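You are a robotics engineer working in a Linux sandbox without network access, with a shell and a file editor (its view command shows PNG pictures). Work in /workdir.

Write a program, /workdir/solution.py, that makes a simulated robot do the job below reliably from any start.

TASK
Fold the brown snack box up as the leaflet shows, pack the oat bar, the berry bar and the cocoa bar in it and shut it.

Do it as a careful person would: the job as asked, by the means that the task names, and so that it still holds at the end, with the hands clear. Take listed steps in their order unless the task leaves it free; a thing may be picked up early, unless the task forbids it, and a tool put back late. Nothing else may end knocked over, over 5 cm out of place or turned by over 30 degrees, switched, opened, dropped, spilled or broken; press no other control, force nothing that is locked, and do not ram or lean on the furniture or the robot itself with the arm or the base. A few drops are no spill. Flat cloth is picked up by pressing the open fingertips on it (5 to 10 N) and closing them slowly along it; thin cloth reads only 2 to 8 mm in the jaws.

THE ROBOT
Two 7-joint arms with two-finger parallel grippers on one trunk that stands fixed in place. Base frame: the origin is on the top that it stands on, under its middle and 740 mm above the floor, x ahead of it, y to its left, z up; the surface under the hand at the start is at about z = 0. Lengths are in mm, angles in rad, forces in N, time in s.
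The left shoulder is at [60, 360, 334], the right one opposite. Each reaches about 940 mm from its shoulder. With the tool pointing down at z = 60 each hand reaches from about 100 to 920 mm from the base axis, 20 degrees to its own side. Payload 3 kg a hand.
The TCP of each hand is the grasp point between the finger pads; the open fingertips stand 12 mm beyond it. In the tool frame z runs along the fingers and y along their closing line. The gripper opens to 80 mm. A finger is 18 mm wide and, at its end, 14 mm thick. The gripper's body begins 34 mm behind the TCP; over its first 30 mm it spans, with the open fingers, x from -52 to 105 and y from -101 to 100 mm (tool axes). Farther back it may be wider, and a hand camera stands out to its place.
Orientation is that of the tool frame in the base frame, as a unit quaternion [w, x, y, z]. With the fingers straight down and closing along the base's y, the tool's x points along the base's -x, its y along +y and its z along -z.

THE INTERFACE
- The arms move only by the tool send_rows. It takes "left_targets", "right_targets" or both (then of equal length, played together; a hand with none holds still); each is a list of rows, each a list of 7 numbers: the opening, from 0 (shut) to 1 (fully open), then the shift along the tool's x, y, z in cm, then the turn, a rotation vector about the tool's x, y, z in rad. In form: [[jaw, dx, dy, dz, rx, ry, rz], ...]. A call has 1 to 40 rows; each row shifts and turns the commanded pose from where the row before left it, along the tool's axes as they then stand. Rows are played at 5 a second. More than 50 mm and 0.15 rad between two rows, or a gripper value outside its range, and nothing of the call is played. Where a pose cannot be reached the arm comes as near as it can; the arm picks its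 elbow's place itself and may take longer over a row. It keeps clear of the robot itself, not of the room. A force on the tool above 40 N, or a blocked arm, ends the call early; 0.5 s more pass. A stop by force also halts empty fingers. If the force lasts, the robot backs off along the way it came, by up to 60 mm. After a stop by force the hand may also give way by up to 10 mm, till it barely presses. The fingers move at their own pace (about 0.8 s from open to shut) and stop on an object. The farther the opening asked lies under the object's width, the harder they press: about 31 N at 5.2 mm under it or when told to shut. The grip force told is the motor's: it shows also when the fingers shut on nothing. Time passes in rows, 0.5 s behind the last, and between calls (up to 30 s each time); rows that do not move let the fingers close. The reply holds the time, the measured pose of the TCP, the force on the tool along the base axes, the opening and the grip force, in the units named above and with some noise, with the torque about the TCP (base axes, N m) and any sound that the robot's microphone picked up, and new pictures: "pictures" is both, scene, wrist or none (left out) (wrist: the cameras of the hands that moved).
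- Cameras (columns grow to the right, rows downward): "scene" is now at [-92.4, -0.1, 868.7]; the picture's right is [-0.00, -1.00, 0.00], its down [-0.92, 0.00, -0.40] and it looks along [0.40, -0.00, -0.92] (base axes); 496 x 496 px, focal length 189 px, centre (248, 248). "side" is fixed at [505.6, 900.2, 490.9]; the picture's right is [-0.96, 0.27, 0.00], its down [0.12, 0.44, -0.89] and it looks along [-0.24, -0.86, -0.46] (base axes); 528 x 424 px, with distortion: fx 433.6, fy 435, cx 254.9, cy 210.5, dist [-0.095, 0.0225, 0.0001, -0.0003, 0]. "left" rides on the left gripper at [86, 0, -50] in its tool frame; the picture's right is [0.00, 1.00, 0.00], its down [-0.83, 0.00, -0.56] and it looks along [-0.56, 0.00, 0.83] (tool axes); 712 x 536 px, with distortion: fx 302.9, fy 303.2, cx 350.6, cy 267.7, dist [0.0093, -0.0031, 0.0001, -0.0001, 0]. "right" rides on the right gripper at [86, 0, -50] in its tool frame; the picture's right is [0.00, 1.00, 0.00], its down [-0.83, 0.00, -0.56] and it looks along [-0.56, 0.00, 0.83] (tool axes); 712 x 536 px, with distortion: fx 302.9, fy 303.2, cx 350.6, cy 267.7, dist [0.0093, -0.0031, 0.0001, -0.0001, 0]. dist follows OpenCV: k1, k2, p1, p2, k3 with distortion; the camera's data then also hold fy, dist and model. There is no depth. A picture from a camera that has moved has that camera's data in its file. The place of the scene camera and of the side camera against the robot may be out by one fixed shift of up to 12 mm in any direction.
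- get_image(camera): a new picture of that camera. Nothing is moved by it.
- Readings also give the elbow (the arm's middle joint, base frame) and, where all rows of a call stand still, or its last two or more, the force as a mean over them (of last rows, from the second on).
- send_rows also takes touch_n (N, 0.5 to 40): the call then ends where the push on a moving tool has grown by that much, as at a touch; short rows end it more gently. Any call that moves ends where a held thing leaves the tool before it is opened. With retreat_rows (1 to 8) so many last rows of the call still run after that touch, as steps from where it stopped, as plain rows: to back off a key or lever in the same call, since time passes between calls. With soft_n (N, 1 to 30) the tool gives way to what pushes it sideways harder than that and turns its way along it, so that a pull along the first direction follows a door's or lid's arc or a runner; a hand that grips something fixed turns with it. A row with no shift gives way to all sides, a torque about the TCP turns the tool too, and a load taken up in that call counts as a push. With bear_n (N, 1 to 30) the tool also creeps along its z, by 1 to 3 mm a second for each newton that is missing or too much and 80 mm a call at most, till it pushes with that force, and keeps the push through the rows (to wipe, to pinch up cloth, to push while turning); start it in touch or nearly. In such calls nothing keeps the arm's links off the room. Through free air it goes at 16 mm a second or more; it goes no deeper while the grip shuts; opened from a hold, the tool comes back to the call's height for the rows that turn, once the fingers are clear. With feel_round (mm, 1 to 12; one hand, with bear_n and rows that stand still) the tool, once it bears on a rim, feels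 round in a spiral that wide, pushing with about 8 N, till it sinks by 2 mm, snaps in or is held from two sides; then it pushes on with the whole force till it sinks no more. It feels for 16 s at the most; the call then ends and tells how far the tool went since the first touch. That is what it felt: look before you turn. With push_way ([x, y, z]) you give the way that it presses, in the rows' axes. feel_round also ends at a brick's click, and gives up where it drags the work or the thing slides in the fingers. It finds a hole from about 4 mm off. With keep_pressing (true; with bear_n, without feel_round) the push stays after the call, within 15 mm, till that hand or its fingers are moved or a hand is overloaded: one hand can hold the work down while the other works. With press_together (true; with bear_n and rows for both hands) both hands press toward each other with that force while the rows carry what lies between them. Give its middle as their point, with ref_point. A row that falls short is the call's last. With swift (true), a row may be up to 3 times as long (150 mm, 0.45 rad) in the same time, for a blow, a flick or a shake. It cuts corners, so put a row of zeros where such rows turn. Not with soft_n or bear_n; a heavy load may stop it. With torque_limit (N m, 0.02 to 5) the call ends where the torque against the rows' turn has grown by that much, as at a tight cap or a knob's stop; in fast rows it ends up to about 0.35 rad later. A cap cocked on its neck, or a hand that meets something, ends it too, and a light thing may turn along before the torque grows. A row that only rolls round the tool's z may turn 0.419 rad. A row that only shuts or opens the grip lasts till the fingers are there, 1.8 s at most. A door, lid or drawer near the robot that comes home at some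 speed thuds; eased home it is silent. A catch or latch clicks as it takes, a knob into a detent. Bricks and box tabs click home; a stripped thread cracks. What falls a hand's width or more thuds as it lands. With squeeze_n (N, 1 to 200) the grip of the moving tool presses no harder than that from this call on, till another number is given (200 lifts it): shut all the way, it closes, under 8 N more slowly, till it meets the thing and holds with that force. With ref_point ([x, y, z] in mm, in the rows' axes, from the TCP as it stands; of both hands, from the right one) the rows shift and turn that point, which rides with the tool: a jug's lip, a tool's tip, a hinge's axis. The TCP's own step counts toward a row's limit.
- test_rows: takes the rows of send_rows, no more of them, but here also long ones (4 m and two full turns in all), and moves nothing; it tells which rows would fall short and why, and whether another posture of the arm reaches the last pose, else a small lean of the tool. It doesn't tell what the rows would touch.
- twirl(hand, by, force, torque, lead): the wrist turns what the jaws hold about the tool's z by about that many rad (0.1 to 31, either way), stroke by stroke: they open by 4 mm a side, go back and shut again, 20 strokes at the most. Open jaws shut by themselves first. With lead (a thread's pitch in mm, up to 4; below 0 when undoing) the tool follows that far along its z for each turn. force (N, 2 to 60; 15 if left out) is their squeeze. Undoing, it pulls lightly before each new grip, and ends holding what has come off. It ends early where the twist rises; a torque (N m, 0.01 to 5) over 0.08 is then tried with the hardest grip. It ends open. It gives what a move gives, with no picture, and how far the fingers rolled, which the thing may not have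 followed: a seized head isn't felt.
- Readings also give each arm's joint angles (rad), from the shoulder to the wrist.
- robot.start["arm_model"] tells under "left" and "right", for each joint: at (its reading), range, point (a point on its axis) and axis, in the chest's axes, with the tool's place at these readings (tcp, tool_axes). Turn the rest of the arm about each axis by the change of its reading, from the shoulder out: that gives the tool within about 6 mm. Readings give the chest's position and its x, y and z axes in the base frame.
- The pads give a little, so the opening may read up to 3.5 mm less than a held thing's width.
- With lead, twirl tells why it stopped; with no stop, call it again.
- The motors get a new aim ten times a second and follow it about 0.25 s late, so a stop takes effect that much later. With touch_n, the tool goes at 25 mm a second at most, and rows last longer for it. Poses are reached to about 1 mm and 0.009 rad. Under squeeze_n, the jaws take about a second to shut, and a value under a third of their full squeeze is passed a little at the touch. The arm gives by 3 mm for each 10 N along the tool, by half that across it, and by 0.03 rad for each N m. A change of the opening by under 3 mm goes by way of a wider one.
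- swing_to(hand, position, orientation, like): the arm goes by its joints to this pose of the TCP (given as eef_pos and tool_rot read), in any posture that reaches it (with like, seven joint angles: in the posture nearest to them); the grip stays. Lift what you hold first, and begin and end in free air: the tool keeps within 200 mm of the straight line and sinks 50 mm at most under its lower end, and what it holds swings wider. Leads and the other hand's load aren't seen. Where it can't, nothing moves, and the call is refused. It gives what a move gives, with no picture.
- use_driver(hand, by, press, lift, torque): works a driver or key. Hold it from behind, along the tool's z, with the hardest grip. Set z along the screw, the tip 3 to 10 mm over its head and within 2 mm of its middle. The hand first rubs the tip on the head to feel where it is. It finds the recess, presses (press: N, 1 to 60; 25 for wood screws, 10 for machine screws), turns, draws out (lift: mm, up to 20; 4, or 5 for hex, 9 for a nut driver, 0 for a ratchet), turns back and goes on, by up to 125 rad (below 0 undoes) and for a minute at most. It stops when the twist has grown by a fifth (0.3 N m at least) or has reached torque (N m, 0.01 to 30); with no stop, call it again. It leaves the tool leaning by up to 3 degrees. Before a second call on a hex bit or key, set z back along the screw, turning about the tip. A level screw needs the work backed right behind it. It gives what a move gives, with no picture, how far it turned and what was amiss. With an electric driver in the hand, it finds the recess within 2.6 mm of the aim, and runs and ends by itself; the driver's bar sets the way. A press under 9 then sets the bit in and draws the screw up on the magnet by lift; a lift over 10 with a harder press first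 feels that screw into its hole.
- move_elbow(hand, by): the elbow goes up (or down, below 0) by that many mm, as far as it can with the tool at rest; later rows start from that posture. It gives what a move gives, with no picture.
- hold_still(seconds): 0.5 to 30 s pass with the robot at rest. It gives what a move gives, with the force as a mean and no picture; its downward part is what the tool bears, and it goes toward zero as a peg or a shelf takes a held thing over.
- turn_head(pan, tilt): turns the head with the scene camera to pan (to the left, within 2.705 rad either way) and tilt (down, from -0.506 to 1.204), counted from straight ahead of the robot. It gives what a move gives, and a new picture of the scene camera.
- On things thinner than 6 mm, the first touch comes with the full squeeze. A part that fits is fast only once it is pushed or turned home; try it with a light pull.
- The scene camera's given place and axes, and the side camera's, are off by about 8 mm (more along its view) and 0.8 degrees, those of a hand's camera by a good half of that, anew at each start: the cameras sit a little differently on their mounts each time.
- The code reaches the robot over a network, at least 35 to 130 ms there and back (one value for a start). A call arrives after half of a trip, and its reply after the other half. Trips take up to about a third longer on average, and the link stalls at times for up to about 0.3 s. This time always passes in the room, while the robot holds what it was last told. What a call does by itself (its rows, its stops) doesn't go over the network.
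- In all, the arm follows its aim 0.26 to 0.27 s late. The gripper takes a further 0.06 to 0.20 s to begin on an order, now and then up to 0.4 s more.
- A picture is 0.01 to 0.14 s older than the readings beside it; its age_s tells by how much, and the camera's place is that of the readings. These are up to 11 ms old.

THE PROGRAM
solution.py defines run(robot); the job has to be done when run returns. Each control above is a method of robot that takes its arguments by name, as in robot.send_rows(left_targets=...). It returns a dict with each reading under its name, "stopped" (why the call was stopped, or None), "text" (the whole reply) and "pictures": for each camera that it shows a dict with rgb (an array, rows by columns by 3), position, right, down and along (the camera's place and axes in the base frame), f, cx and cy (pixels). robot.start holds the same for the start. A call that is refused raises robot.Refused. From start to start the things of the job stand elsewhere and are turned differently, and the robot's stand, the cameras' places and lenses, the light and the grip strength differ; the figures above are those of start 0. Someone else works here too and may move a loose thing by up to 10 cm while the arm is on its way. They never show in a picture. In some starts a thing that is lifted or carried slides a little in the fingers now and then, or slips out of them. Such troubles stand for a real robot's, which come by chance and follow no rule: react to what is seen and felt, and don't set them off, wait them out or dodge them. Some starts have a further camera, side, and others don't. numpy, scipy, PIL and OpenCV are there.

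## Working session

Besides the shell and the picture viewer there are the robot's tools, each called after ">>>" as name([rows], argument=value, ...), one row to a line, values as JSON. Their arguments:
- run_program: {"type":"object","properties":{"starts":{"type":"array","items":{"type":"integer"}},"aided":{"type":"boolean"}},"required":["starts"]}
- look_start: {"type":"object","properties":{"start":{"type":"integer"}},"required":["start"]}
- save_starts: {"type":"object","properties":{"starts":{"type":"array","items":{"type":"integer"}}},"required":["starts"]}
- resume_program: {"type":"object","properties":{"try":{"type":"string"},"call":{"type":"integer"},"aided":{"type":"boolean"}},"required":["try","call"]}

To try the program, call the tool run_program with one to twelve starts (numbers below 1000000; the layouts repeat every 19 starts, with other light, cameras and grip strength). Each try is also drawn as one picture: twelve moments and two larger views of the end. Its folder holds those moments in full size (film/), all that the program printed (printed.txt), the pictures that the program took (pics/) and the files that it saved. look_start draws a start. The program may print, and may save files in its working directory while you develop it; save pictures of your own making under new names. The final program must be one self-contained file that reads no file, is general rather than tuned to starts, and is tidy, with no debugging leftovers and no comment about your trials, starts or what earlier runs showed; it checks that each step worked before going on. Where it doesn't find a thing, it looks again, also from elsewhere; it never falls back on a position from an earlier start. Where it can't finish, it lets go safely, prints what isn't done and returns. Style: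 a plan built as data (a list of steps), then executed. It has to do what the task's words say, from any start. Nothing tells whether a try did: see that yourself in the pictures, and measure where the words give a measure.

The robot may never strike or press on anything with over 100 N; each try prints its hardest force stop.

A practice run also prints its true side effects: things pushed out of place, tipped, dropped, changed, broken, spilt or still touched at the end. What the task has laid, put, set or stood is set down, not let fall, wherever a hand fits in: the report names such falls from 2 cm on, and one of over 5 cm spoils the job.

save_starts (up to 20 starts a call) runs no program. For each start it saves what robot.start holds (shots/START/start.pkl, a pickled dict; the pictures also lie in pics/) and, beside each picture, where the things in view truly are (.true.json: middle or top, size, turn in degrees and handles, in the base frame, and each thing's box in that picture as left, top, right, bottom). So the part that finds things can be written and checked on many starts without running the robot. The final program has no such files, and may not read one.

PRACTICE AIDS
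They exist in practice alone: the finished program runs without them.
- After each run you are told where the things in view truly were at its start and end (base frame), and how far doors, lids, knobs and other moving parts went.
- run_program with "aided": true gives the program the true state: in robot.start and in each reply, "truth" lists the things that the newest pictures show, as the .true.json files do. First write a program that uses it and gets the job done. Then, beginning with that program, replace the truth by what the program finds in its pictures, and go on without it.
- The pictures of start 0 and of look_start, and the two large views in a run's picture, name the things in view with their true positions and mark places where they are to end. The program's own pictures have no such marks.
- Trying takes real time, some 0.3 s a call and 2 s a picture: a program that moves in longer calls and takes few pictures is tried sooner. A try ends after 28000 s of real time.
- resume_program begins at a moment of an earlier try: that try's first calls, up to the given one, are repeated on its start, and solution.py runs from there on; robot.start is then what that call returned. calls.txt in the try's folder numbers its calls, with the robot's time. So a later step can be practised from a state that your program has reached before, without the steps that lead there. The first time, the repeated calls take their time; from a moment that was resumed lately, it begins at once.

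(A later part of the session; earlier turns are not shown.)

```bash
cd /workdir && cat ways.py
```

```text
# ---------------------------------------------------------------- where the fingers go

Edge = namedtuple('Edge', 'azimuth crease length')
EDGES = {'side+': Edge(0, 86.3, 49), 'side-': Edge(180, 86.3, 49), 'front': Edge(90, 91.5, 101),
         'flap': Edge(-90, 312, 41), 'wing+': Edge(0, 82, 41), 'wing-': Edge(180, 82, 41)}
BACK_CREASE = vec(0, -91.5, 1.5)


def sign_of(name):
    return 1 if name.endswith('+') else -1


def tips_at(box, p, R):
    return box.pose(p - R[:, 2] * TIP, R)


def lies_flat(box, u, v, azimuth):
    """Whether there is flat card under both open fingertips."""
    flat = [np.float32(PANELS[name][3]) for name, (R, _) in box.placements().items() if R[2, 2] > 0.995]
    tips = [vec(u, v, 0) + a * heading(azimuth) + b * heading(azimuth + 90) for a in (-15, 15) for b in (-62, 62)]
    return all(any(cv2.pointPolygonTest(outline, tuple(tip[:2]), False) >= 0 for outline in flat) for tip in tips)


def holding(box, spots, azimuths, leans=(0, -15, -30)):
    """Ways to press the card down with the open fingertips."""
    return [Way(hand, 1.0, [tips_at(box, vec(u, v, z), down(az, lean)) for z in (70, CARD)], abs(lean) / 10, (u, v, az, lean))
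            for (u, v), az in product(spots, azimuths) if lies_flat(box, u, v, az) for lean, hand in product(leans, OTHER)]


def holding_lid(box, spots, azimuths):
    """Ways to press the raised lid down on the table, which tips the tray up."""
    def on_lid(u, v, R, angle, above=0):
        T, R = rot(X, -angle), rot(X, -0.6 * angle) @ R
        p = BACK_CREASE + T @ (vec(u, v, CARD) - BACK_CREASE)
        return tips_at(box, p + Z * (above + 54 * abs(R[:, 1] @ T[:, 2])), R)

    raised = box.angles['back']
    return [Way(hand, 1.0, [on_lid(u, v, down(az, lean), *at) for at in ((raised, 25), (raised,), (raised / 2,), (0,))],
                abs(lean) / 10, (u, v, az, lean))
            for (u, v), az, lean, hand in product(spots, azimuths, (0, -15, -30), OTHER)]


class Lifter:
    """The flat side of the shut fingers, facing the free edge of a panel."""

    def __init__(self, box, edge, along, flipped):
        self.box, self.edge, self.along = box, edge, along
        self.R = rot(Z, edge.azimuth) @ rot(Y, -1.5) @ rot(X, 4) @ down(180 * flipped)
        self.face = vec(8.7 if flipped else -8.7, 0, TIP)
        self.inward = -box.R @ heading(edge.azimuth)

    def pose(self, out, z):
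        """The face's lower edge that far out from the crease and that high."""
        azimuth = self.edge.azimuth
        p = heading(azimuth) * (self.edge.crease + out) + heading(azimuth + 90) * self.along + Z * z
        return self.box.pose(p - self.R @ self.face, self.R)

    def place(self, p, R):
        p = self.box.local(p + R @ self.face)
        return p @ heading(self.edge.azimuth) - self.edge.crease, p[2]

    def folding(self, angle):
        """First the face pushes the panel's edge, then the fingertip its outside, at last straight down."""
        length = self.edge.length
        if angle < 80:
            return self.pose(length * cos(angle), length * sin(angle) - 10)
        radius = (length - 8) * (cos(136) / cos(angle) if angle > 136 else 1)
        return self.pose(radius * cos(angle) + 1.5 * sin(angle), 1.5 + radius * sin(angle) - 1.5 * cos(angle))


def lifting(box, name, alongs, end):
    edge, ways = EDGES[name], []
    for along, flipped, hand in product(alongs, (0, 1), OTHER):
        lifter = Lifter(box, edge, along, flipped)
        ways.append(Way(hand, 0.0, [lifter.pose(edge.length + 6, 70), lifter.pose(edge.length + 6, 1), lifter.pose(*end)],
                        abs(along - np.mean(alongs)) / 20 + 3 * flipped, (along, flipped)))
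    return ways


def side_ways(box, name):
    s = sign_of(name)
    spots = [(-s * d, v) for d in (30, 60) for v in (-60, -30, 0, 30, 60)]
    return (lifting(box, name, (-65, -35, 0, 35, 65), (-30, 30)), holding(box, spots, (0, 25, -25, 180, 155, 205)),
            lambda lifter, holder: max(0, abs(lifter[0] * s - holder[1]) - 25) / 3)


def peg(box, name, angle, azimuth, lean, z=16):
    """The shut fingers against the outside of an ear that stands at that angle."""
    su, sv, R = sign_of(name), 1 if name.startswith('front') else -1, down(azimuth, lean)
    along, normal = vec(-su * sin(angle), sv * cos(angle), 0), vec(-su * cos(angle), -sv * sin(angle), 0)
    radius = np.interp(angle, (10, 60), (51 + 3 * sv, 40))
    p = vec(su * 88, sv * 88, z + TIP) + along * radius - normal * (np.abs(normal @ R) @ vec(9.5, 16, 0) + 1.5)
    return box.pose(p, R)


def ear_ways(box, name, start, top):
    corner = vec(*PANELS[name][1])
    sweep = [(start, 70), *product(np.linspace(start, top, 5), [16])]
    pegs = [Way(hand, 0.0, [peg(box, name, a, az, lean, z) for a, z in sweep],
                abs(lean) / 3, (az, lean)) for az, lean, hand in product(range(0, 360, 30), (0, 12, -12), OTHER)]
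    spots = [spot for spot in product((-50, -20, 20, 50), (-210, -170, -115, -50, 0, 50, 115, 145))
             if 130 < norm(spot - corner) < 290]
    return (pegs, holding(box, spots, range(0, 360, 45), (0, -20)),
            lambda _, holder: max(0, norm(holder[:2] - corner) - 190) / 10)


def front_ways(box):
    return lifting(box, 'front', (-12, 0, 12), (-42, 50)), holding(box, [(u, -58) for u in (-20, 0, 20)], (-90,), (0,))


def inner_wall(front, top, inner, along):
    """A point on the inner wall's outside, as distance from the front crease and height."""
    total = front + top + inner
    return (47 * heading(front) + 7.1 * heading(front + top) + along * heading(total) + 1.5 * heading(total - 90)
            + 1.5 * Y)[:2]


def fork(box, u, azimuth, inner, outer, z):
    """Jaws astride the front wall, their pads that far outside its crease."""
    return (*tips_at(box, vec(u, 91.5 + (inner + outer) / 2, z), down(azimuth)), (outer - inner) / 80)


def fork_ways(box):
    forks = [Way(hand, 0.5, [fork(box, u, az, out, out + 40, z)[:2] for out, z in ((70, 110), (70, 72), (-25, 50), (-30, 20))],
                 abs(u) / 10, (u, az)) for u, az, hand in product((-48, -25, 0, 25, 48), (0, 180), OTHER)]
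    return (forks, holding(box, list(product((-20, 0, 20), (-118, -170))), (90, -90), (0, -20)),
            lambda _, holder: abs(holder[1] + 118) / 8)


def tipping(box, u, azimuth, angle, z=36):
    """A hand on the front wall, with the tray tipped that far about the back crease."""
    R = rot(X, angle)
    return box.pose(BACK_CREASE + R @ (vec(u, 88, z) - BACK_CREASE), R @ down(azimuth))


def tipping_ways(box):
    return [Way(hand, 0.5, [tipping(box, u, az, 0, 85)] + [tipping(box, u, az, a) for a in (0, 30, 60, 90)],
                abs(u) / 10, (u, az)) for u, az, hand in product((-30, 0, 30), (0, 180), OTHER)]


def lid_pressed(box):
    return box.folded({'floor': box.angles['back'], 'lid': 0})


def righting_ways(box):
    """The shut hand comes down on a tray that has stayed tipped."""
    return [Way(hand, 0.0, [box.pose((0, 5, z), down(azimuth)) for z in (215, 75)]) for azimuth, hand in product((90, -90), OTHER)]


def lid_part_ways(box, name):
    if name == 'flap':
        return (lifting(box, name, (-30, 0, 30), (-15, 25)),
                holding_lid(box, list(product((-15, 0, 15), (-180, -205))), (90, -90)))
    s = sign_of(name)
    return (lifting(box, name, (-270 * s, -240 * s, -210 * s), (-25, 12)),
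            holding_lid(box, list(product((-30 * s, -55 * s), (-245, -225))), (0, 25, -25, 180, 155, 205)),
            lambda lifter, holder: max(0, abs(lifter[0] * s - holder[1]) - 20) / 3)


# The lid's way over: angles of the back wall and the lid, the finger's distance from the lid's crease, the hand's tilt.
LID_WAY = [(5, 0, 162, 45), (28, 0, 162, 45), (41, 2, 162, 45), (53, 3, 162, 45), (68, 6, 150, 45), (80, 14, 148, 45), (88, 26, 120, 45),
           (90, 38, 68, 45), (90, 48, 66, 45), (90, 59, 67, 42), (90, 65, 68, 39), (90, 79, 68, 31.5), (90, 90, 68, 29.5)]


def pusher(box, u, azimuth, lean, total, behind=0, above=0):
    """The open jaws at the lid's outside: the front finger pushes it, the rear one ends behind the back wall."""
    back, _, reach, tilt = (np.interp(total, [b + a for b, a, _, _ in LID_WAY], column) for column in zip(*LID_WAY))
    R, across = rot(X, tilt) @ rot(Y, lean) @ down(azimuth), rot(X, tilt) @ Y
    normal, along = rot(X, -total) @ -Z, rot(X, -total) @ -Y
    p = BACK_CREASE + vec(u, -behind, above) + rot(X, -back) @ (-47 * Y) + normal * (1.5 + 8.7 * abs(normal @ R[:, 0]))
    if total < 60:
        p += 174.5 * along + rot(X, tilt - 15) @ (-11 * Z) - 14.3 * across
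    else:
        p += reach * along + normal * 14.3 * max(0, -normal @ across)
    jaw = np.interp(total, (12, 28), (0, 1))
    return (*tips_at(box, p - 40 * jaw * across, R), jaw)


def tucker(box, u, v, z, lean=25):
    """The shut fingers before the box; v and z are those of the lower edge that faces it."""
    R = down(90, lean)
    return tips_at(box, vec(u, v, z) + 8.7 * R[:, 0], R)


def on_flap(box, u, total, flap, off=0, reach=22):
    a = 180 - total
    p = vec(-91.5, 48.5, 0) + 173 * heading(a) + reach * heading(a - flap) + (1.5 + off) * heading(a - flap + 90)
    return tucker(box, u, p[0], p[1])


def lid_path(box):
    """Total angles and offsets for the pusher; a lid that stands up by itself is met from behind."""
    start = box.angles['back'] + box.angles['lid']
    if start > 70:
        return [(138, 190, 75), (138, 190), (138, 90), (138,)]
    return [(start, 25, 75), (start, 25), (start,)] + [(b + a,) for b, a, _, _ in LID_WAY if start + 5 < b + a <= 138]


def shutting_ways(box):
    pushers = [Way('right', 1.0, [pusher(box, *how, *at)[:2] for at in lid_path(box) + [(180,)]], abs(how[0]) / 4 + how[2] / 2, how)
               for how in product((-20, 0, 20), (0, 180), (0, 10, 20))]
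    tuckers = [Way('left', 0.0, [tucker(box, u, v, z, 30) for v, z in ((140, 125), (125, 45), (93.5, 40))]
                   + [tucker(box, u, 78, 55)], abs(u) / 10, u) for u in (-20, 0, 20)]
    return pushers, tuckers


def stops(box, goal, count):
    """The box on its way to the goal, never nearer to the leaflet than need be."""
    way = [box.moved(box.xy + (goal.xy - box.xy) * k / count, box.yaw + (goal.yaw - box.yaw) * k / count)
           for k in range(count + 1)]
    for stop in way[1:-1]:
        stop.xy[0] -= max(0, stop.outline()[:, 0].max() - max(410, box.outline()[:, 0].max(), goal.outline()[:, 0].max()))
    return way


def trailed(box, spot, stiffness, by):
    """Where the blank gets to when one spot of it is drawn along: it trails behind like a cart."""
    arm, yaw = spot + 65 * Y, box.yaw
    for _ in range(6):
        yaw += math.degrees(np.cross(rot(Z, yaw) @ arm, by / 6)[2] / (arm @ arm + stiffness))
    return box.moved(box.at(*spot) + by - rot(Z, yaw) @ spot, yaw)


def sliding_ways(box, goal):
    """One corner of the shut fingers pressed on a flat panel; strokes that end nearer the goal cost less."""
    def miss(end):
        return (norm(end.xy - goal.xy) / 4 + 2 * max(0, abs(end.yaw - goal.yaw) - 17)
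                + max(0, end.outline()[:, 0].max() - 410))

    ways = []
    for name, (R, _) in box.placements().items():
        outline = np.array(PANELS[name][3])
        middle, half = (outline.min(0) + outline.max(0)) / 2, np.ptp(outline, axis=0) / 2
        spread = [(-50, 0, 50) if size > 80 else (0,) for size in half]
        for offset, longest in product(product(*spread), (170, 70)) if R[2, 2] > 0.995 and half.min() > 15 else ():
            spot = vec(*middle + offset, 0)
            by = box.moved(goal.xy, np.clip(box.yaw, goal.yaw - 12, goal.yaw + 12)).at(*spot) - box.at(*spot)
            by *= min(1, longest / max(norm(by), 1))
            end = trailed(box, spot, 150 ** 2 + 11 * half @ half, by)
            if miss(end) < miss(box) - 1.5:
                tip, cost = box.at(*spot) + CARD * Z, miss(end)
                ways += [Way(hand, 0.0, [(p + 65 * Z, R), (p, R), (p + 1.08 * by, R), (p + by + 70 * Z, R)], cost, end)
                         for azimuth, hand in product(range(0, 360, 45), OTHER)
                         for R in [down(azimuth, -10, 8)] for p in [tip - R @ vec(-8.7, 14.3, TIP)]]
    return ways


def hooking_ways(box, by):
    """The open fingers behind the shut box's far wall, to draw it toward the robot."""
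    return [Way(hand, 1.0, [tips_at(box, vec(u, 0, z), down(*attitude)) for u, z in ((104, 100), (104, 39), (100 - by, 39))])
            for attitude, hand in product(((180, 10), (0, -10)), OTHER)]


def on_wall(box, u, v, azimuth, z):
    return box.pose((u, v, z), down(azimuth))


def carrying_ways(box, goal):
    walls, way = [sign_of(name) for name in ('side+', 'side-') if box.angles[name] > 65], stops(box, goal, 4)
    return [Way(hand, 0.5, [on_wall(stop, s * 89, v, az, z) for stop, z in ((box, 85), *product(way, [low]), (goal, 85))],
                abs(v) / 20 + (low - 36) / 4 + max(0, *(-np.sign(BASE[hand][1]) * stop.at(s * 89, v, 0)[1] - 100 for stop in way)) / 4,
                (s * 89, v, az, low))
            for s, v, az, low, hand in product(walls, (-50, 0, 50), (90, -90), (36, 45), OTHER)]


def on_leaflet(xy, yaw, side, back=0, before=0, lift=0):
    """The jaws astride the middle of the leaflet's top edge, or that far back from it and before the sheet."""
    up = vec(0.477, 0, 0.879) / math.hypot(0.477, 0.879)
    R = rot(Z, yaw) @ np.c_[side * Y, np.cross(-up, side * Y), -up]
    return np.r_[xy, lift] + rot(Z, yaw) @ (vec(49, 0, 264) + up * (back - 18) + np.cross(up, Y) * before), R


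def leaflet_ways(place, goal):
    return [Way(hand, 0.8, [on_leaflet(*at, side, back, 12) for at, back in ((place, 70), (place, 0), (goal, 0), (goal, 70))],
                4 * (side * BASE[hand][1] < 0), side) for side, hand in product((1, -1), OTHER)]


# Where a bar lies: the middle of its underside and the direction of its length.
Place = namedtuple('Place', 'x y z yaw')


def block(place, size):
    return rot(Z, place.yaw), vec(*place[:3]) + Z * size[2] / 2, size / 2


def footprint(place, length=BAR[0], width=BAR[1]):
    grid = np.array(list(product(np.linspace(-0.5, 0.5, 13), np.linspace(-0.5, 0.5, 7), (0,))))
    return vec(*place[:3]) + grid * (length, width, 0) @ rot(Z, place.yaw).T


def reaches_into(place, area, margin=8):
    corners = footprint(place, *(BAR[:2] + 2 * margin))[[0, 6, 90, 84], :2]
    return cv2.intersectConvexConvex(area, np.float32(corners))[0] > 0


def on_bar(place, lean=0, above=0):
    return vec(*place[:3]) + Z * (7 + TIP + above + 6 * abs(sin(lean))), down(place.yaw, lean)


def bar_ways(places, leans, hands, lift):
    """The jaws across a bar that lies, or is to lie, at one of the places; these come with their costs."""
    return [Way(hand, 0.65, [on_bar(turned, lean, above) for above in (max(lift, 70), 0, lift)], cost + abs(lean) / 4, (turned, lean))
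            for (place, cost), turn, lean, hand in product(places, (0, 180), leans, hands)
            for turned in [place._replace(yaw=place.yaw + turn)]]


def dragging_ways(place, by):
    """The half open fingertips pressed on a bar's top, the hand lying along it."""
    top = vec(*place[:3]) + Z * (BAR[2] + TIP)
    return [Way(hand, 0.5, [(p, down(place.yaw + turn)) for p in (top + 65 * Z, top, top + by)])
            for turn, hand in product((90, -90), OTHER)]


def viewing_ways(target, distance, hands):
    """Ways to have a hand's camera look at the target from that far, best from straight above."""
    return [Way(hand, 1.0, [(target - R @ (distance * vec(-sin(24), 0, cos(24)) + vec(86, 0, -50)), R)], (lean + 24) / 2, az)
            for hand, az, lean in product(hands, range(0, 360, 30), (-24, -5, 15)) for R in [down(az, lean)]]
```

```bash
cd /workdir && cat eyes.py
```

```text
# ---------------------------------------------------------------- seeing

class Shape:
    """A flat convex piece with a thickness; points along its rim and the planes that bound it."""

    def __init__(self, outline, thickness, spacing=6):
        corners = np.c_[outline, np.zeros(len(outline))]
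        sides = np.roll(corners, -1, 0) - corners
        counts = np.round(norm(sides) / spacing).astype(int)
        outward = np.cross(sides, Z) / norm(sides)[:, None]
        self.rim = np.vstack([corner + side * (np.arange(n)[:, None] + 0.5) / max(n, 1)
                              for corner, side, n in zip(corners, sides, counts)])
        self.outward, self.thickness = np.repeat(outward, counts, 0), thickness
        self.normals, self.levels = np.vstack([outward, Z, -Z]), np.r_[(outward * corners).sum(1), thickness, 0]


def rectangle(size):
    return symmetric([(size[0] / 2, -size[1] / 2), (size[0] / 2, size[1] / 2)])


PANEL_SHAPES = {name: Shape(panel[3], CARD) for name, panel in PANELS.items()}
SHEET = Shape(rectangle((303, 422)), 2, 10)
BAR_BODY, BAR_ENDS = Shape(rectangle((96, 34)), 16, 4), Shape(rectangle((119, 35)), 1, 4)
BATTERY_SHAPE = Shape(rectangle(BATTERY), BATTERY[2])
# Colours as log(red/green), log(blue/green) and a seventh of log(brightness), less the same for the table.
COLOURS = {'table': vec(0, 0, 0), 'card': vec(0.26, -0.35, 0.02), 'wood': vec(0.4, -0.72, 0.02),
           'pale': vec(0.1, -0.13, 0.07), 'glare': vec(0.02, -0.02, 0.13),
           'oat': vec(0.35, -1.05, 0.02), 'berry': vec(0.6, 0.4, 0), 'cocoa': vec(0.38, -0.24, -0.05)}
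GROUNDS = {'card': ['table', 'wood'], 'pale': ['table'], 'oat': ['table'], 'berry': ['table', 'card', 'cocoa'],
           'cocoa': ['table', 'card', 'berry']}
Edges = namedtuple('Edges', 'piece local across distance weight free shift contrast')


def box_pieces(box):
    return [(PANEL_SHAPES[name], R, t) for name, (R, t) in box.placements().items()]


def sheet_pieces(xy, yaw):
    R = rot(Z, yaw)
    return [(SHEET, R @ rot(Y, -60.6), np.r_[xy, 0] + R @ vec(-19.5, 0, 132))]


def thing_pieces(name, place, on_edge=False):
    R, middle = rot(Z, place.yaw) @ rot(X, 90 * on_edge), vec(*place[:3]) + Z * SIZES[name][2 - on_edge] / 2
    shapes = [BATTERY_SHAPE] if name == 'battery' else [BAR_BODY, BAR_ENDS]
    return [(shape, R, middle - R[:, 2] * shape.thickness / 2) for shape in shapes]


def grid(*axes):
    return np.stack(np.meshgrid(*axes, indexing='ij'), -1).astype(float)


def first_hit(pieces, origin, rays):
    """How far each ray gets before it meets a piece."""
    normals = np.vstack([shape.normals @ R.T for shape, R, _ in pieces])
    levels = np.hstack([shape.levels + shape.normals @ ((t - origin) @ R) for shape, R, t in pieces])
    starts = np.cumsum([0] + [len(shape.levels) for shape, _, _ in pieces[:-1]])
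    slopes = np.float32(normals @ rays.T) + np.float32(1e-12)
    depths = np.float32(levels)[:, None] / slopes
    enter = np.maximum.reduceat(np.where(slopes < 0, depths, 0), starts)
    leave = np.minimum.reduceat(np.where(slopes > 0, depths, np.inf), starts)
    return np.where(enter < leave, enter, np.inf).min(0)


class View:
    """One picture, with the place of its camera and the parts of the robot that were in its way."""

    def __init__(self, eyes, camera, picture, robot):
        self.eyes, self.camera, self.picture = eyes, camera, picture
        logs = np.log(cv2.GaussianBlur(np.float32(picture['rgb']), (0, 0), 0.7) + 4)
        self.shade = logs.mean(2)
        self.colour = np.dstack([logs[..., ::2] - logs[..., 1:2], self.shade / 7])
        self.focal, self.centre = vec(picture['f'], picture.get('fy', picture['f'])), vec(picture['cx'], picture['cy'])
        self.bend = picture.get('dist', (0, 0))[:2]
        origin, axes = self.pose()
        height, width = self.shade.shape
        rays = (np.dstack(np.meshgrid(np.arange(4, width + 4, 8), np.arange(4, height + 4, 8))) - self.centre) / self.focal
        rays = np.dstack([rays / self.distortion(rays), np.ones(rays.shape[:2])])
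        centres, radii = (robot[:, :3] - origin) @ axes, robot[:, 3]
        along = rays @ centres.T / norm(rays)[..., None]
        met = (along > 0) & (norm(centres) ** 2 - along ** 2 < radii ** 2) & (norm(centres) > radii + 5)
        self.robot = np.float32(np.where(met, along - radii, 1e4).min(2))
        self.colour -= eyes.table_colour(self)
        self.kinds = np.argmin([norm(self.colour - np.float32(colour)) for colour in COLOURS.values()], 0).astype(np.uint8)
        self.signals = {}

    def pose(self):
        offset = self.eyes.offsets[self.camera]
        axes = np.array([self.picture[name] for name in ('right', 'down', 'along')]).T
        return self.picture['position'] + axes @ offset[:3], axes @ cv2.Rodrigues(np.radians(offset[3:]))[0]

    def distortion(self, flat):
        square = np.minimum(flat[..., :1] ** 2 + flat[..., 1:] ** 2, 3)
        return 1 + square * (self.bend[0] + square * self.bend[1])

    def project(self, points):
        """Pixels of the points, and whether they are in plain sight."""
        origin, axes = self.pose()
        local = (points - origin) @ axes
        flat = local[..., :2] / np.maximum(local[..., 2:], 1)
        pixels = np.float32(flat * self.distortion(flat) * self.focal + self.centre)
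        inside = (local[..., 2] > 15) & (pixels > 3).all(-1) & (pixels < vec(*self.shade.shape[::-1]) - 4).all(-1)
        cells = np.where(inside[..., None], pixels / 8, 0).astype(int)
        return pixels, inside & (self.robot[cells[..., 1], cells[..., 0]] > norm(local))

    def sample(self, image, points, screens=()):
        """What the image holds at the points, and whether they are in sight past these pieces."""
        pixels, seen = self.project(points)
        if screens and seen.any():
            rays = points[seen] - self.pose()[0]
            seen[seen] = first_hit(screens, self.pose()[0], rays) > 1
        pixels = np.where(seen[..., None], pixels + 0.5, 0).astype(int)
        return image[pixels[..., 1], pixels[..., 0]], seen

    def signal(self, kind):
        """A picture that reads 1 on things of this kind and about 0 on what they lie on."""
        if kind not in self.signals:
            ways = [(COLOURS[ground], (COLOURS[kind] - COLOURS[ground]) * (1, 1, kind != 'card')) for ground in GROUNDS[kind]]
            parts = np.min([(self.colour - start) @ way / (way @ way) for start, way in ways], 0)
            self.signals[kind] = np.float32(np.clip(parts, -0.1, 1.2))
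        return self.signals[kind]

    def edges(self, pieces, signal, reach):
        """The rim points in sight, and for each the strongest edge within that many mm across it."""
        origin, _ = self.pose()
        piece = np.hstack([np.full(len(shape.rim), k) for k, (shape, _, _) in enumerate(pieces)])
        local, outward = (np.vstack([getattr(shape, part) for shape, _, _ in pieces]) for part in ('rim', 'outward'))
        R, t, thickness = (np.array(part)[piece] for part in zip(*[(R, t, shape.thickness) for shape, R, t in pieces]))
        outward = (R @ outward[..., None])[..., 0]
        rays = rims = (R @ local[..., None])[..., 0] + t - origin
        across = np.cross(np.cross(R[:, :, 2], outward), rays)
        upper = (across * outward).sum(1) * (across * R[:, :, 2]).sum(1) > 0
        local, rays = local + (thickness * upper)[:, None] * Z, rays + (thickness * upper)[:, None] * R[:, :, 2]
        across = np.cross(np.cross(R[:, :, 2], outward), rays)
        distance = norm(rays)
        weight = norm(across) / distance
        across /= np.maximum(norm(across), 1e-6)[:, None]
        across *= np.sign((across * (outward + R[:, :, 2] * (2 * upper[:, None] - 1))).sum(1))[:, None]
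        # A cut edge that is in sight but not lit from above is dark: only half of it shows the card's colour.
        dark = ((outward * rays).sum(1) < 0) & (outward[:, 2] < 0.5) & (thickness == CARD)
        inset = dark * CARD / 2 * np.abs((across * R[:, :, 2]).sum(1))
        (pixels, seen), grain = self.project(origin + rays), distance / self.focal[0]
        piece, local, rays, across, distance, weight, pixels, grain, inset = (
            part[seen] for part in (piece, local, rays, across, distance, weight, pixels, grain, inset))
        beyond = np.min([first_hit(pieces, origin, (rays + across * out[:, None]) / distance[:, None])
                         for out in (0.5 + 0.5 * grain, 1.5 + 2.5 * grain)], 0)
        # An edge in front of more card tells nothing where a crease lies right behind it.
        keep, backed = beyond > distance + 6, np.isfinite(beyond)
        backed &= keep
        keep[backed] = distances(rays[backed] * (beyond / distance)[backed, None], rims).min(1) > 7
        piece, local, rays, across, distance, weight, pixels, grain, inset, free = (
            part[keep] for part in (piece, local, rays, across, distance, weight, pixels, grain, inset, np.isinf(beyond)))
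        if not keep.any():
            return Edges(piece, local, across, distance, weight, free, distance, distance)
        per_mm = self.project(origin + rays + across)[0] - pixels
        shifts = np.maximum(reach, 1.5 * grain)[:, None] * np.linspace(-1, 1, 21)
        half = np.maximum(np.maximum(1.7 * grain, 0.8), reach / 10)[:, None]
        spots = [np.float32(pixels[:, None] + (shifts + s * half - inset[:, None])[..., None] * per_mm[:, None]) for s in (-1, 1)]
        colour, shade = (np.subtract(*[cv2.remap(image, at, None, cv2.INTER_LINEAR, borderMode=cv2.BORDER_REPLICATE) for at in spots])
                         for image in (self.signal(signal), self.shade))
        contrast = np.where(free[:, None], colour / 0.5, np.abs(shade) / 0.25)
        best = np.argmax(contrast * (1 - 0.25 * np.linspace(-1, 1, 21) ** 2), 1)
        rows = np.arange(len(best))
        return Edges(piece, local, across, distance, weight * np.where(free, 1, 0.4), free, shifts[rows, best],
                     np.clip(contrast[rows, best], 0, 1))


def adjust(views, model, spread, signal, reaches, trust=None):
    """Least squares on the edges: the changes of the model's figures. The cameras give a little too."""
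    eyes, count, cameras = views[0].eyes, len(spread), list(MOUNTING)
    spread = np.r_[spread, eyes.slack * np.ravel(list(MOUNTING.values()))]
    change, eyes.offsets = np.zeros(len(spread)), dict(eyes.mounts)
    for reach in reaches:
        pieces = [model(change[:count] + 0.1 * step) for step in np.eye(count + 1, count, -1)]
        R, t = (np.array([[piece[i] for piece in variant] for variant in pieces]) for i in (1, 2))
        A, b = np.diag(spread ** -2.0), -change / spread ** 2
        for view in views:
            found = view.edges(pieces[0], signal, reach)
            points = (R[:, found.piece] @ found.local[..., None])[..., 0] + t[:, found.piece]
            (origin, axes), k = view.pose(), count + 6 * cameras.index(view.camera)
            J = np.zeros((len(found.piece), len(spread)))
            J[:, :count] = ((points[1:] - points[0]) * found.across).sum(2).T / 0.1
            J[:, k:k + 6] = -np.c_[found.across @ axes, np.radians(np.cross(points[0] - origin, found.across) @ axes)]
            noise = np.hypot(0.7, 0.7 * found.distance / view.focal[0])
            weight = (0.3 * found.weight * np.clip(2 * found.contrast - 0.5, 0, 1) / noise ** 2
                      / (1 + (found.shift / np.maximum(0.4 * reach, noise)) ** 2))
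            weight *= 1 if trust is None else trust[found.piece]
            A, b = A + J.T @ (weight[:, None] * J), b + J.T @ (weight * found.shift)
        change += np.linalg.solve(A, b)
        eyes.offsets = {camera: eyes.mounts[camera] + by for camera, by in zip(cameras, change[count:].reshape(-1, 6))}
    return change[:count]


def agreement(views, pieces, signal, reach=2):
    """For each piece, how much of its rim is in sight and how much of that lies on an edge."""
    found = [view.edges(pieces, signal, reach) for view in views]
    return [sum(np.bincount(e.piece, e.weight * e.contrast ** power, len(pieces)) for e in found) for power in (0, 1)]


def coverage(views, places, points, worth, screens=()):
    """For each place (x, y, yaw) of a thing, what the kinds of colour at these points of it are worth."""
    worth, score = np.float32([worth.get(kind, 0) for kind in COLOURS]), 0
    flat = places[:, :1] + 1j * places[:, 1:2] + np.exp(1j * np.radians(places[:, 2:])) * (points[:, 0] + 1j * points[:, 1])
    for view in views:
        kinds, seen = view.sample(view.kinds, np.dstack([flat.real, flat.imag, np.broadcast_to(points[:, 2], flat.shape)]), screens)
        score = score + (seen * worth[kinds]).sum(1)
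    return score


def peaks(places, scores, count):
    """The best places that differ from each other."""
    for _ in range(count):
        best = places[np.argmax(scores)]
        yield best
        scores = np.where(norm((places - best) * (1, 1, 2)) < 50, -np.inf, scores)


def family(names):
    """Which panels are these or hang on them."""
    found = set(names)
    for name, panel in PANELS.items():
        if panel[0] in found:
            found.add(name)
    return np.array([name in found for name in PANELS])


def settle(views, box, reaches, trust=None, loose=(), bend=True, within=12):
    """Fits the box's place, and the creases that are folded, to the edges nearby."""
    names = [name for name, (R, _) in box.placements().items() if bend and name != 'floor' and (R[2, 2] < 0.999 or name in loose)]

    def changed(by):
        return box.moved(box.xy + by[:2], box.yaw + by[2]).folded({name: box.angles[name] + d for name, d in zip(names, by[3:])})

    spread = [within, within, within / 3] + [5 if name in loose else 2 if abs(box.angles[name]) > 5 else 1 for name in names]
    return changed(adjust(views, lambda by: box_pieces(changed(by)), spread, 'card', reaches, trust))


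def partly(box, angles, part):
    return box.folded({name: box.angles[name] + part * (angle - box.angles[name]) for name, angle in angles.items()})


def best_fold(views, boxes):
    def score(box):
        length, matched = agreement(views, box_pieces(box), 'card', 3.5)
        return (matched - 0.55 * length).sum() - 0.02 * sum(abs(box.angles[name] - boxes[0].angles[name]) for name in PANELS)

    return max(boxes, key=score)


def swept(views, box, name, child=None):
    """Tries all angles for one crease; a child crease takes up the change."""
    angles = np.arange(-55 if 'ear' in name else -5, 125, 2 if name in ('back', 'lid') else 4 if name == 'front' else 6)
    folds = [{name: angle, **({child: box.angles[child] + box.angles[name] - angle} if child else {})} for angle in angles]
    return best_fold(views, [box] + [box.folded(fold) for fold in folds if -6 < fold.get(child, 0) < 125])


MOUNTING = {'left': (5, 5, 6, 0.5, 0.5, 0.5), 'right': (5, 5, 6, 0.5, 0.5, 0.5), 'scene': (8, 8, 12, 0.9, 0.9, 0.9)}
LINKAGE = np.array([(0, s * y, z, r) for s in (1, -1) for y, z, r in ((8, 3, 14), (10, -10, 14), (16, -22, 13), (20, -32, 14))], float)
TABLE_WIDTH = 1220
TABLE_SPOTS = grid(range(100, 590, 15), range(-600, 500, 15), [0]).reshape(-1, 3)


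class Eyes:
    def __init__(self, arms):
        self.arms, self.table, self.table_end = arms, {}, None
        self.mounts, self.slack = dict.fromkeys(MOUNTING, np.zeros(6)), 1
        self.offsets = dict(self.mounts)

    def view(self, camera, picture):
        robot = [MAST + (0, 0, 0, 6)]
        for hand in OTHER:
            (p, R), fingers = self.arms.pose(hand), LINKAGE.copy()
            fingers[:, 1] += np.sign(fingers[:, 1]) * self.arms.width(hand) / 2
            robot += [np.c_[self.arms.body(hand), RADIUS + 8][LINK < (HAND if hand == camera else FINGER)],
                      np.c_[p + fingers[:, :3] @ R.T, fingers[:, 3]]]
            if hand == self.arms.room.carrier:
                robot += [np.r_[p + R @ vec(x, 0, 10), 24] for x in range(-54, 55, 18)]
        return View(self, camera, picture, np.vstack(robot))

    def take(self, *cameras):
        return [self.view(camera, self.arms.robot.get_image(camera=camera)['pictures'][camera]) for camera in cameras]

    def table_colour(self, view):
        """The commonest of the bluish colours that this camera's first picture shows where the table is."""
        if view.camera not in self.table:
            colours, seen = view.sample(view.colour, TABLE_SPOTS)
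            colours = colours[seen]
            alike = norm(colours[:, None] - colours[::5]) < 0.05
            bluish = colours[::5, 1] - colours[::5, 0] > np.percentile(colours[:, 1] - colours[:, 0], 75) - 0.1
            self.table[view.camera] = np.median(colours[alike[:, np.argmax(alike.sum(0) * bluish)]], 0)
        return self.table[view.camera]

    def screens(self):
        room = self.arms.room
        return sheet_pieces(*room.easel) + box_pieces(room.box)

    def find_table(self, views):
        """The table's right end: its two ends are long straight steps in brightness or colour."""
        ys = np.arange(-950, -400, 4)
        steps = np.zeros(len(ys))
        for view, (side, end) in product(views, ((-1, 0), (1, TABLE_WIDTH))):
            points = grid(range(120, 590, 20), ys + end, [0])[:, :, 0]
            (inner, seen), (outer, also) = (view.sample(view.colour, points + side * out * Y, self.screens()) for out in (-6, 6))
            step = norm((outer - inner) * (1, 1, 7)) if side > 0 else 7 * (outer - inner)[..., 2] * (norm(outer) < 0.09)
            steps += (np.tanh(step / 0.2) * seen * also * (norm(inner) < 0.06)).sum(0)
        return ys[steps.argmax()] if steps.max() > 10 else None

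    def bare(self, views, points):
        """Whether these points are seen to be bare table."""
        found = [view.sample(view.colour, points, self.screens()) for view in views]
        on_table = (points[:, 1] > self.table_end + 10) & (points[:, 1] < self.table_end + TABLE_WIDTH - 10)
        return (on_table & np.any([seen & (norm(colour) < 0.09) for colour, seen in found], 0)).all()

    def find_leaflet(self, views):
        _, R, t = sheet_pieces((0, 0), 0)[0]
        inside = (SHEET.rim - 11 * SHEET.outward)[::2] @ R.T + t
        outside = (SHEET.rim + 14 * SHEET.outward)[::3] @ R.T + t
        places = grid(range(250, 640, 12), range(-420, 360, 12), range(-25, 26, 5)).reshape(-1, 3)
        scene = [view for view in views if view.camera == 'scene']
        scores = (coverage(scene, places, inside, {'pale': 1, 'table': -1, 'card': -0.5})
                  + coverage(scene, places, outside[outside[:, 2] < 40], {'table': 1}))
        x, y, yaw = places[np.argmax(scores)]
        by = adjust(views, lambda by: sheet_pieces((x + by[0], y + by[1]), yaw + by[2]), (20, 20, 5), 'pale', (20, 14, 9, 6, 4))
        place = vec(x, y) + by[:2], yaw + by[2]
        length, matched = agreement(views, sheet_pieces(*place), 'pale', 4)
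        self.debug = (length, matched, scores.max(), by)
        return place if matched.sum() > max(40, 0.5 * length.sum()) else None

    def find_thing(self, views, name):
        """Where a bar or the battery lies."""
        kind, (length, width, height) = 'pale' if name == 'battery' else name, SIZES[name]
        room, screens = self.arms.room, self.screens()
        self.debug = []
        spots = grid(range(-20, 600, 8), self.table_end + np.arange(10, TABLE_WIDTH, 8), [0]).reshape(-1, 3)
        dense = coverage(views, spots, grid((-9, 9), (-9, 9), [0.7 * height]).reshape(-1, 3), {kind: 1}, screens)
        places = np.array([(x, y, yaw) for x, y, _ in spots[np.argsort(-dense)[:np.clip((dense > 1).sum(), 1, 250)]] for yaw in range(0, 180, 12)])
        inside = grid(np.linspace(-0.45, 0.45, 9) * length, (-0.35 * width, 0.35 * width), [0.6 * height]).reshape(-1, 3)
        outside = np.vstack([grid(np.linspace(-0.4, 0.4, 4) * length, (-width / 2 - 16, width / 2 + 16), [height / 2]),
                             grid((-length / 2 - 14, length / 2 + 14), (-8, 8), [height / 2])]).reshape(-1, 3)
        scores = (coverage(views, places, inside, {kind: 1, 'table': -1}, screens)
                  + coverage(views, places, outside, {kind: -1}, screens))
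        found = []
        for (x, y, yaw), on_edge in product(peaks(places, scores, 2), (False, True)):
            z = CARD * (block_gap(vec(x, y, 0)[None], 0, room.box.blocks()) < 2)
            by = adjust(views, lambda by: thing_pieces(name, Place(x + by[0], y + by[1], z, yaw + by[2]), on_edge), (15, 15, 15), kind,
                        (16, 12, 9, 6, 4, 3, 2))
            place = Place(x + by[0], y + by[1], z, yaw + by[2])
            sights = [np.sum(agreement([view], thing_pieces(name, place, on_edge), kind, 2.5), 1) for view in views]
            shares = [matched / max(length, 75) for length, matched in sights]
            coloured = coverage(views, vec(place.x, place.y, place.yaw)[None], inside, {kind: 1}, screens)[0] / len(inside)
            self.debug.append((round(max(shares),2), round(coloured,2)))
            if max(shares) > 0.55 and coloured > 0.35:
                found.append((sum(shares) + coloured - 0.15 * on_edge, place))
        return max(found)[1] if found else None

    def find_box(self, views, box, panels=(), expected=None):
        """Like fit_box, for a box that may lie anywhere."""
        turn = 88 if abs(box.angles['lid']) < 45 and not expected else 40
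        places = grid(range(0, 520, 14), range(-420, 460, 14), box.yaw + np.arange(-turn, turn + 1, 8)).reshape(-1, 3)
        found, worth = [], {'card': 1, 'table': -1.5, 'pale': -1.5, 'glare': -1, 'wood': -1}
        for guess in [partly(box, expected, part) for part in (0, 0.35, 0.7, 1)] if expected else [box]:
            inside = np.vstack([(shape.rim - 9 * shape.outward)[2::8] @ R.T + t for shape, R, t in box_pieces(guess.moved((0, 0), 0))])
            likely = places[np.argsort(-coverage(views, places, inside[::8], worth))[:3000]]
            for x, y, yaw in peaks(likely, coverage(views, likely, inside, worth), 3):
                near = settle(views, guess.moved((x, y), yaw), (25, 18, 12), bend=False)
                length, matched = agreement(views, box_pieces(near), 'card', 6)
                found.append(((matched - 0.3 * length).sum(), near))
        near = max(found, key=lambda pair: pair[0])[1]
        return self.fit_box(views, box.moved(near.xy, near.yaw), panels, expected, thorough=True)

    def calibrate(self, views, box):
        """Fits the cameras' mounts to their pictures of the flat blank; returns the blank if they then agree."""
        by = adjust(views, lambda by: box_pieces(box.moved(box.xy + by[:2], box.yaw + by[2])), (20, 20, 5), 'card',
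                    (22, 16, 12, 8, 5, 3, 2, 2))
        box = box.moved(box.xy + by[:2], box.yaw + by[2])
        for camera in MOUNTING:
            length, matched = agreement([view for view in views if view.camera == camera], box_pieces(box), 'card')
            if np.sum(matched) < max(60, 0.8 * np.sum(length)):
                return None
        self.mounts, self.slack = dict(self.offsets), 0.2
        return box

    def fit_box(self, views, box, panels=(), expected=None, least=0.85, thorough=False):
        """The box close to where it is thought to be, with those creases measured anew; None if it is not there."""
        if not views:
            return None
        close = [view for view in views if view.camera != 'scene'] or views
        trust = family(['back' if box.angles['floor'] else 'floor'])
        before, box, fits = box, box.folded(expected or {}), []
        for reaches, within, bonus in (((14, 9, 5, 3), 12, 1), ((4, 3), 1.5, 1.04)):
            fit = settle(views, box, reaches, trust & ~family(panels), within=within)
            fits.append((bonus * agreement(views, box_pieces(fit), 'card')[1] @ (trust & ~family(panels)), within, fit, self.offsets))
        _, within, box, self.offsets = max(fits)
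        if expected and len(expected) > 1:
            box = best_fold(close, [partly(before, expected, part).moved(box.xy, box.yaw) for part in np.linspace(1, 0, 40)])
        sweeps = [(name,) for name in panels] + [(PANELS[name][0], name) for name in panels if PANELS[name][0] in panels]
        for names in sweeps + sweeps[:len(panels)] * (len(panels) > 1):
            box = swept(close, box, *names)
        for _ in range(2):
            box = settle(views, box, (6, 4, 2.5), trust, panels, within=within / 2)
            length, matched = agreement(close, box_pieces(box), 'card')
            astray = [name for name, seen, good in zip(PANELS, length * trust, matched) if seen > 3 and good < 0.5 * seen]
            astray = [name for name in ['back'] * ('lid' in astray) + astray if 'ear' in name or (thorough and name != 'floor')]
            if not astray:
                break
            for name in astray:
                box = swept(close, box, name)
        self.debug = (length @ trust, matched @ trust, length @ family(panels), matched @ family(panels), astray)
        return box if matched @ trust > max(10, least * length @ trust) else None
```

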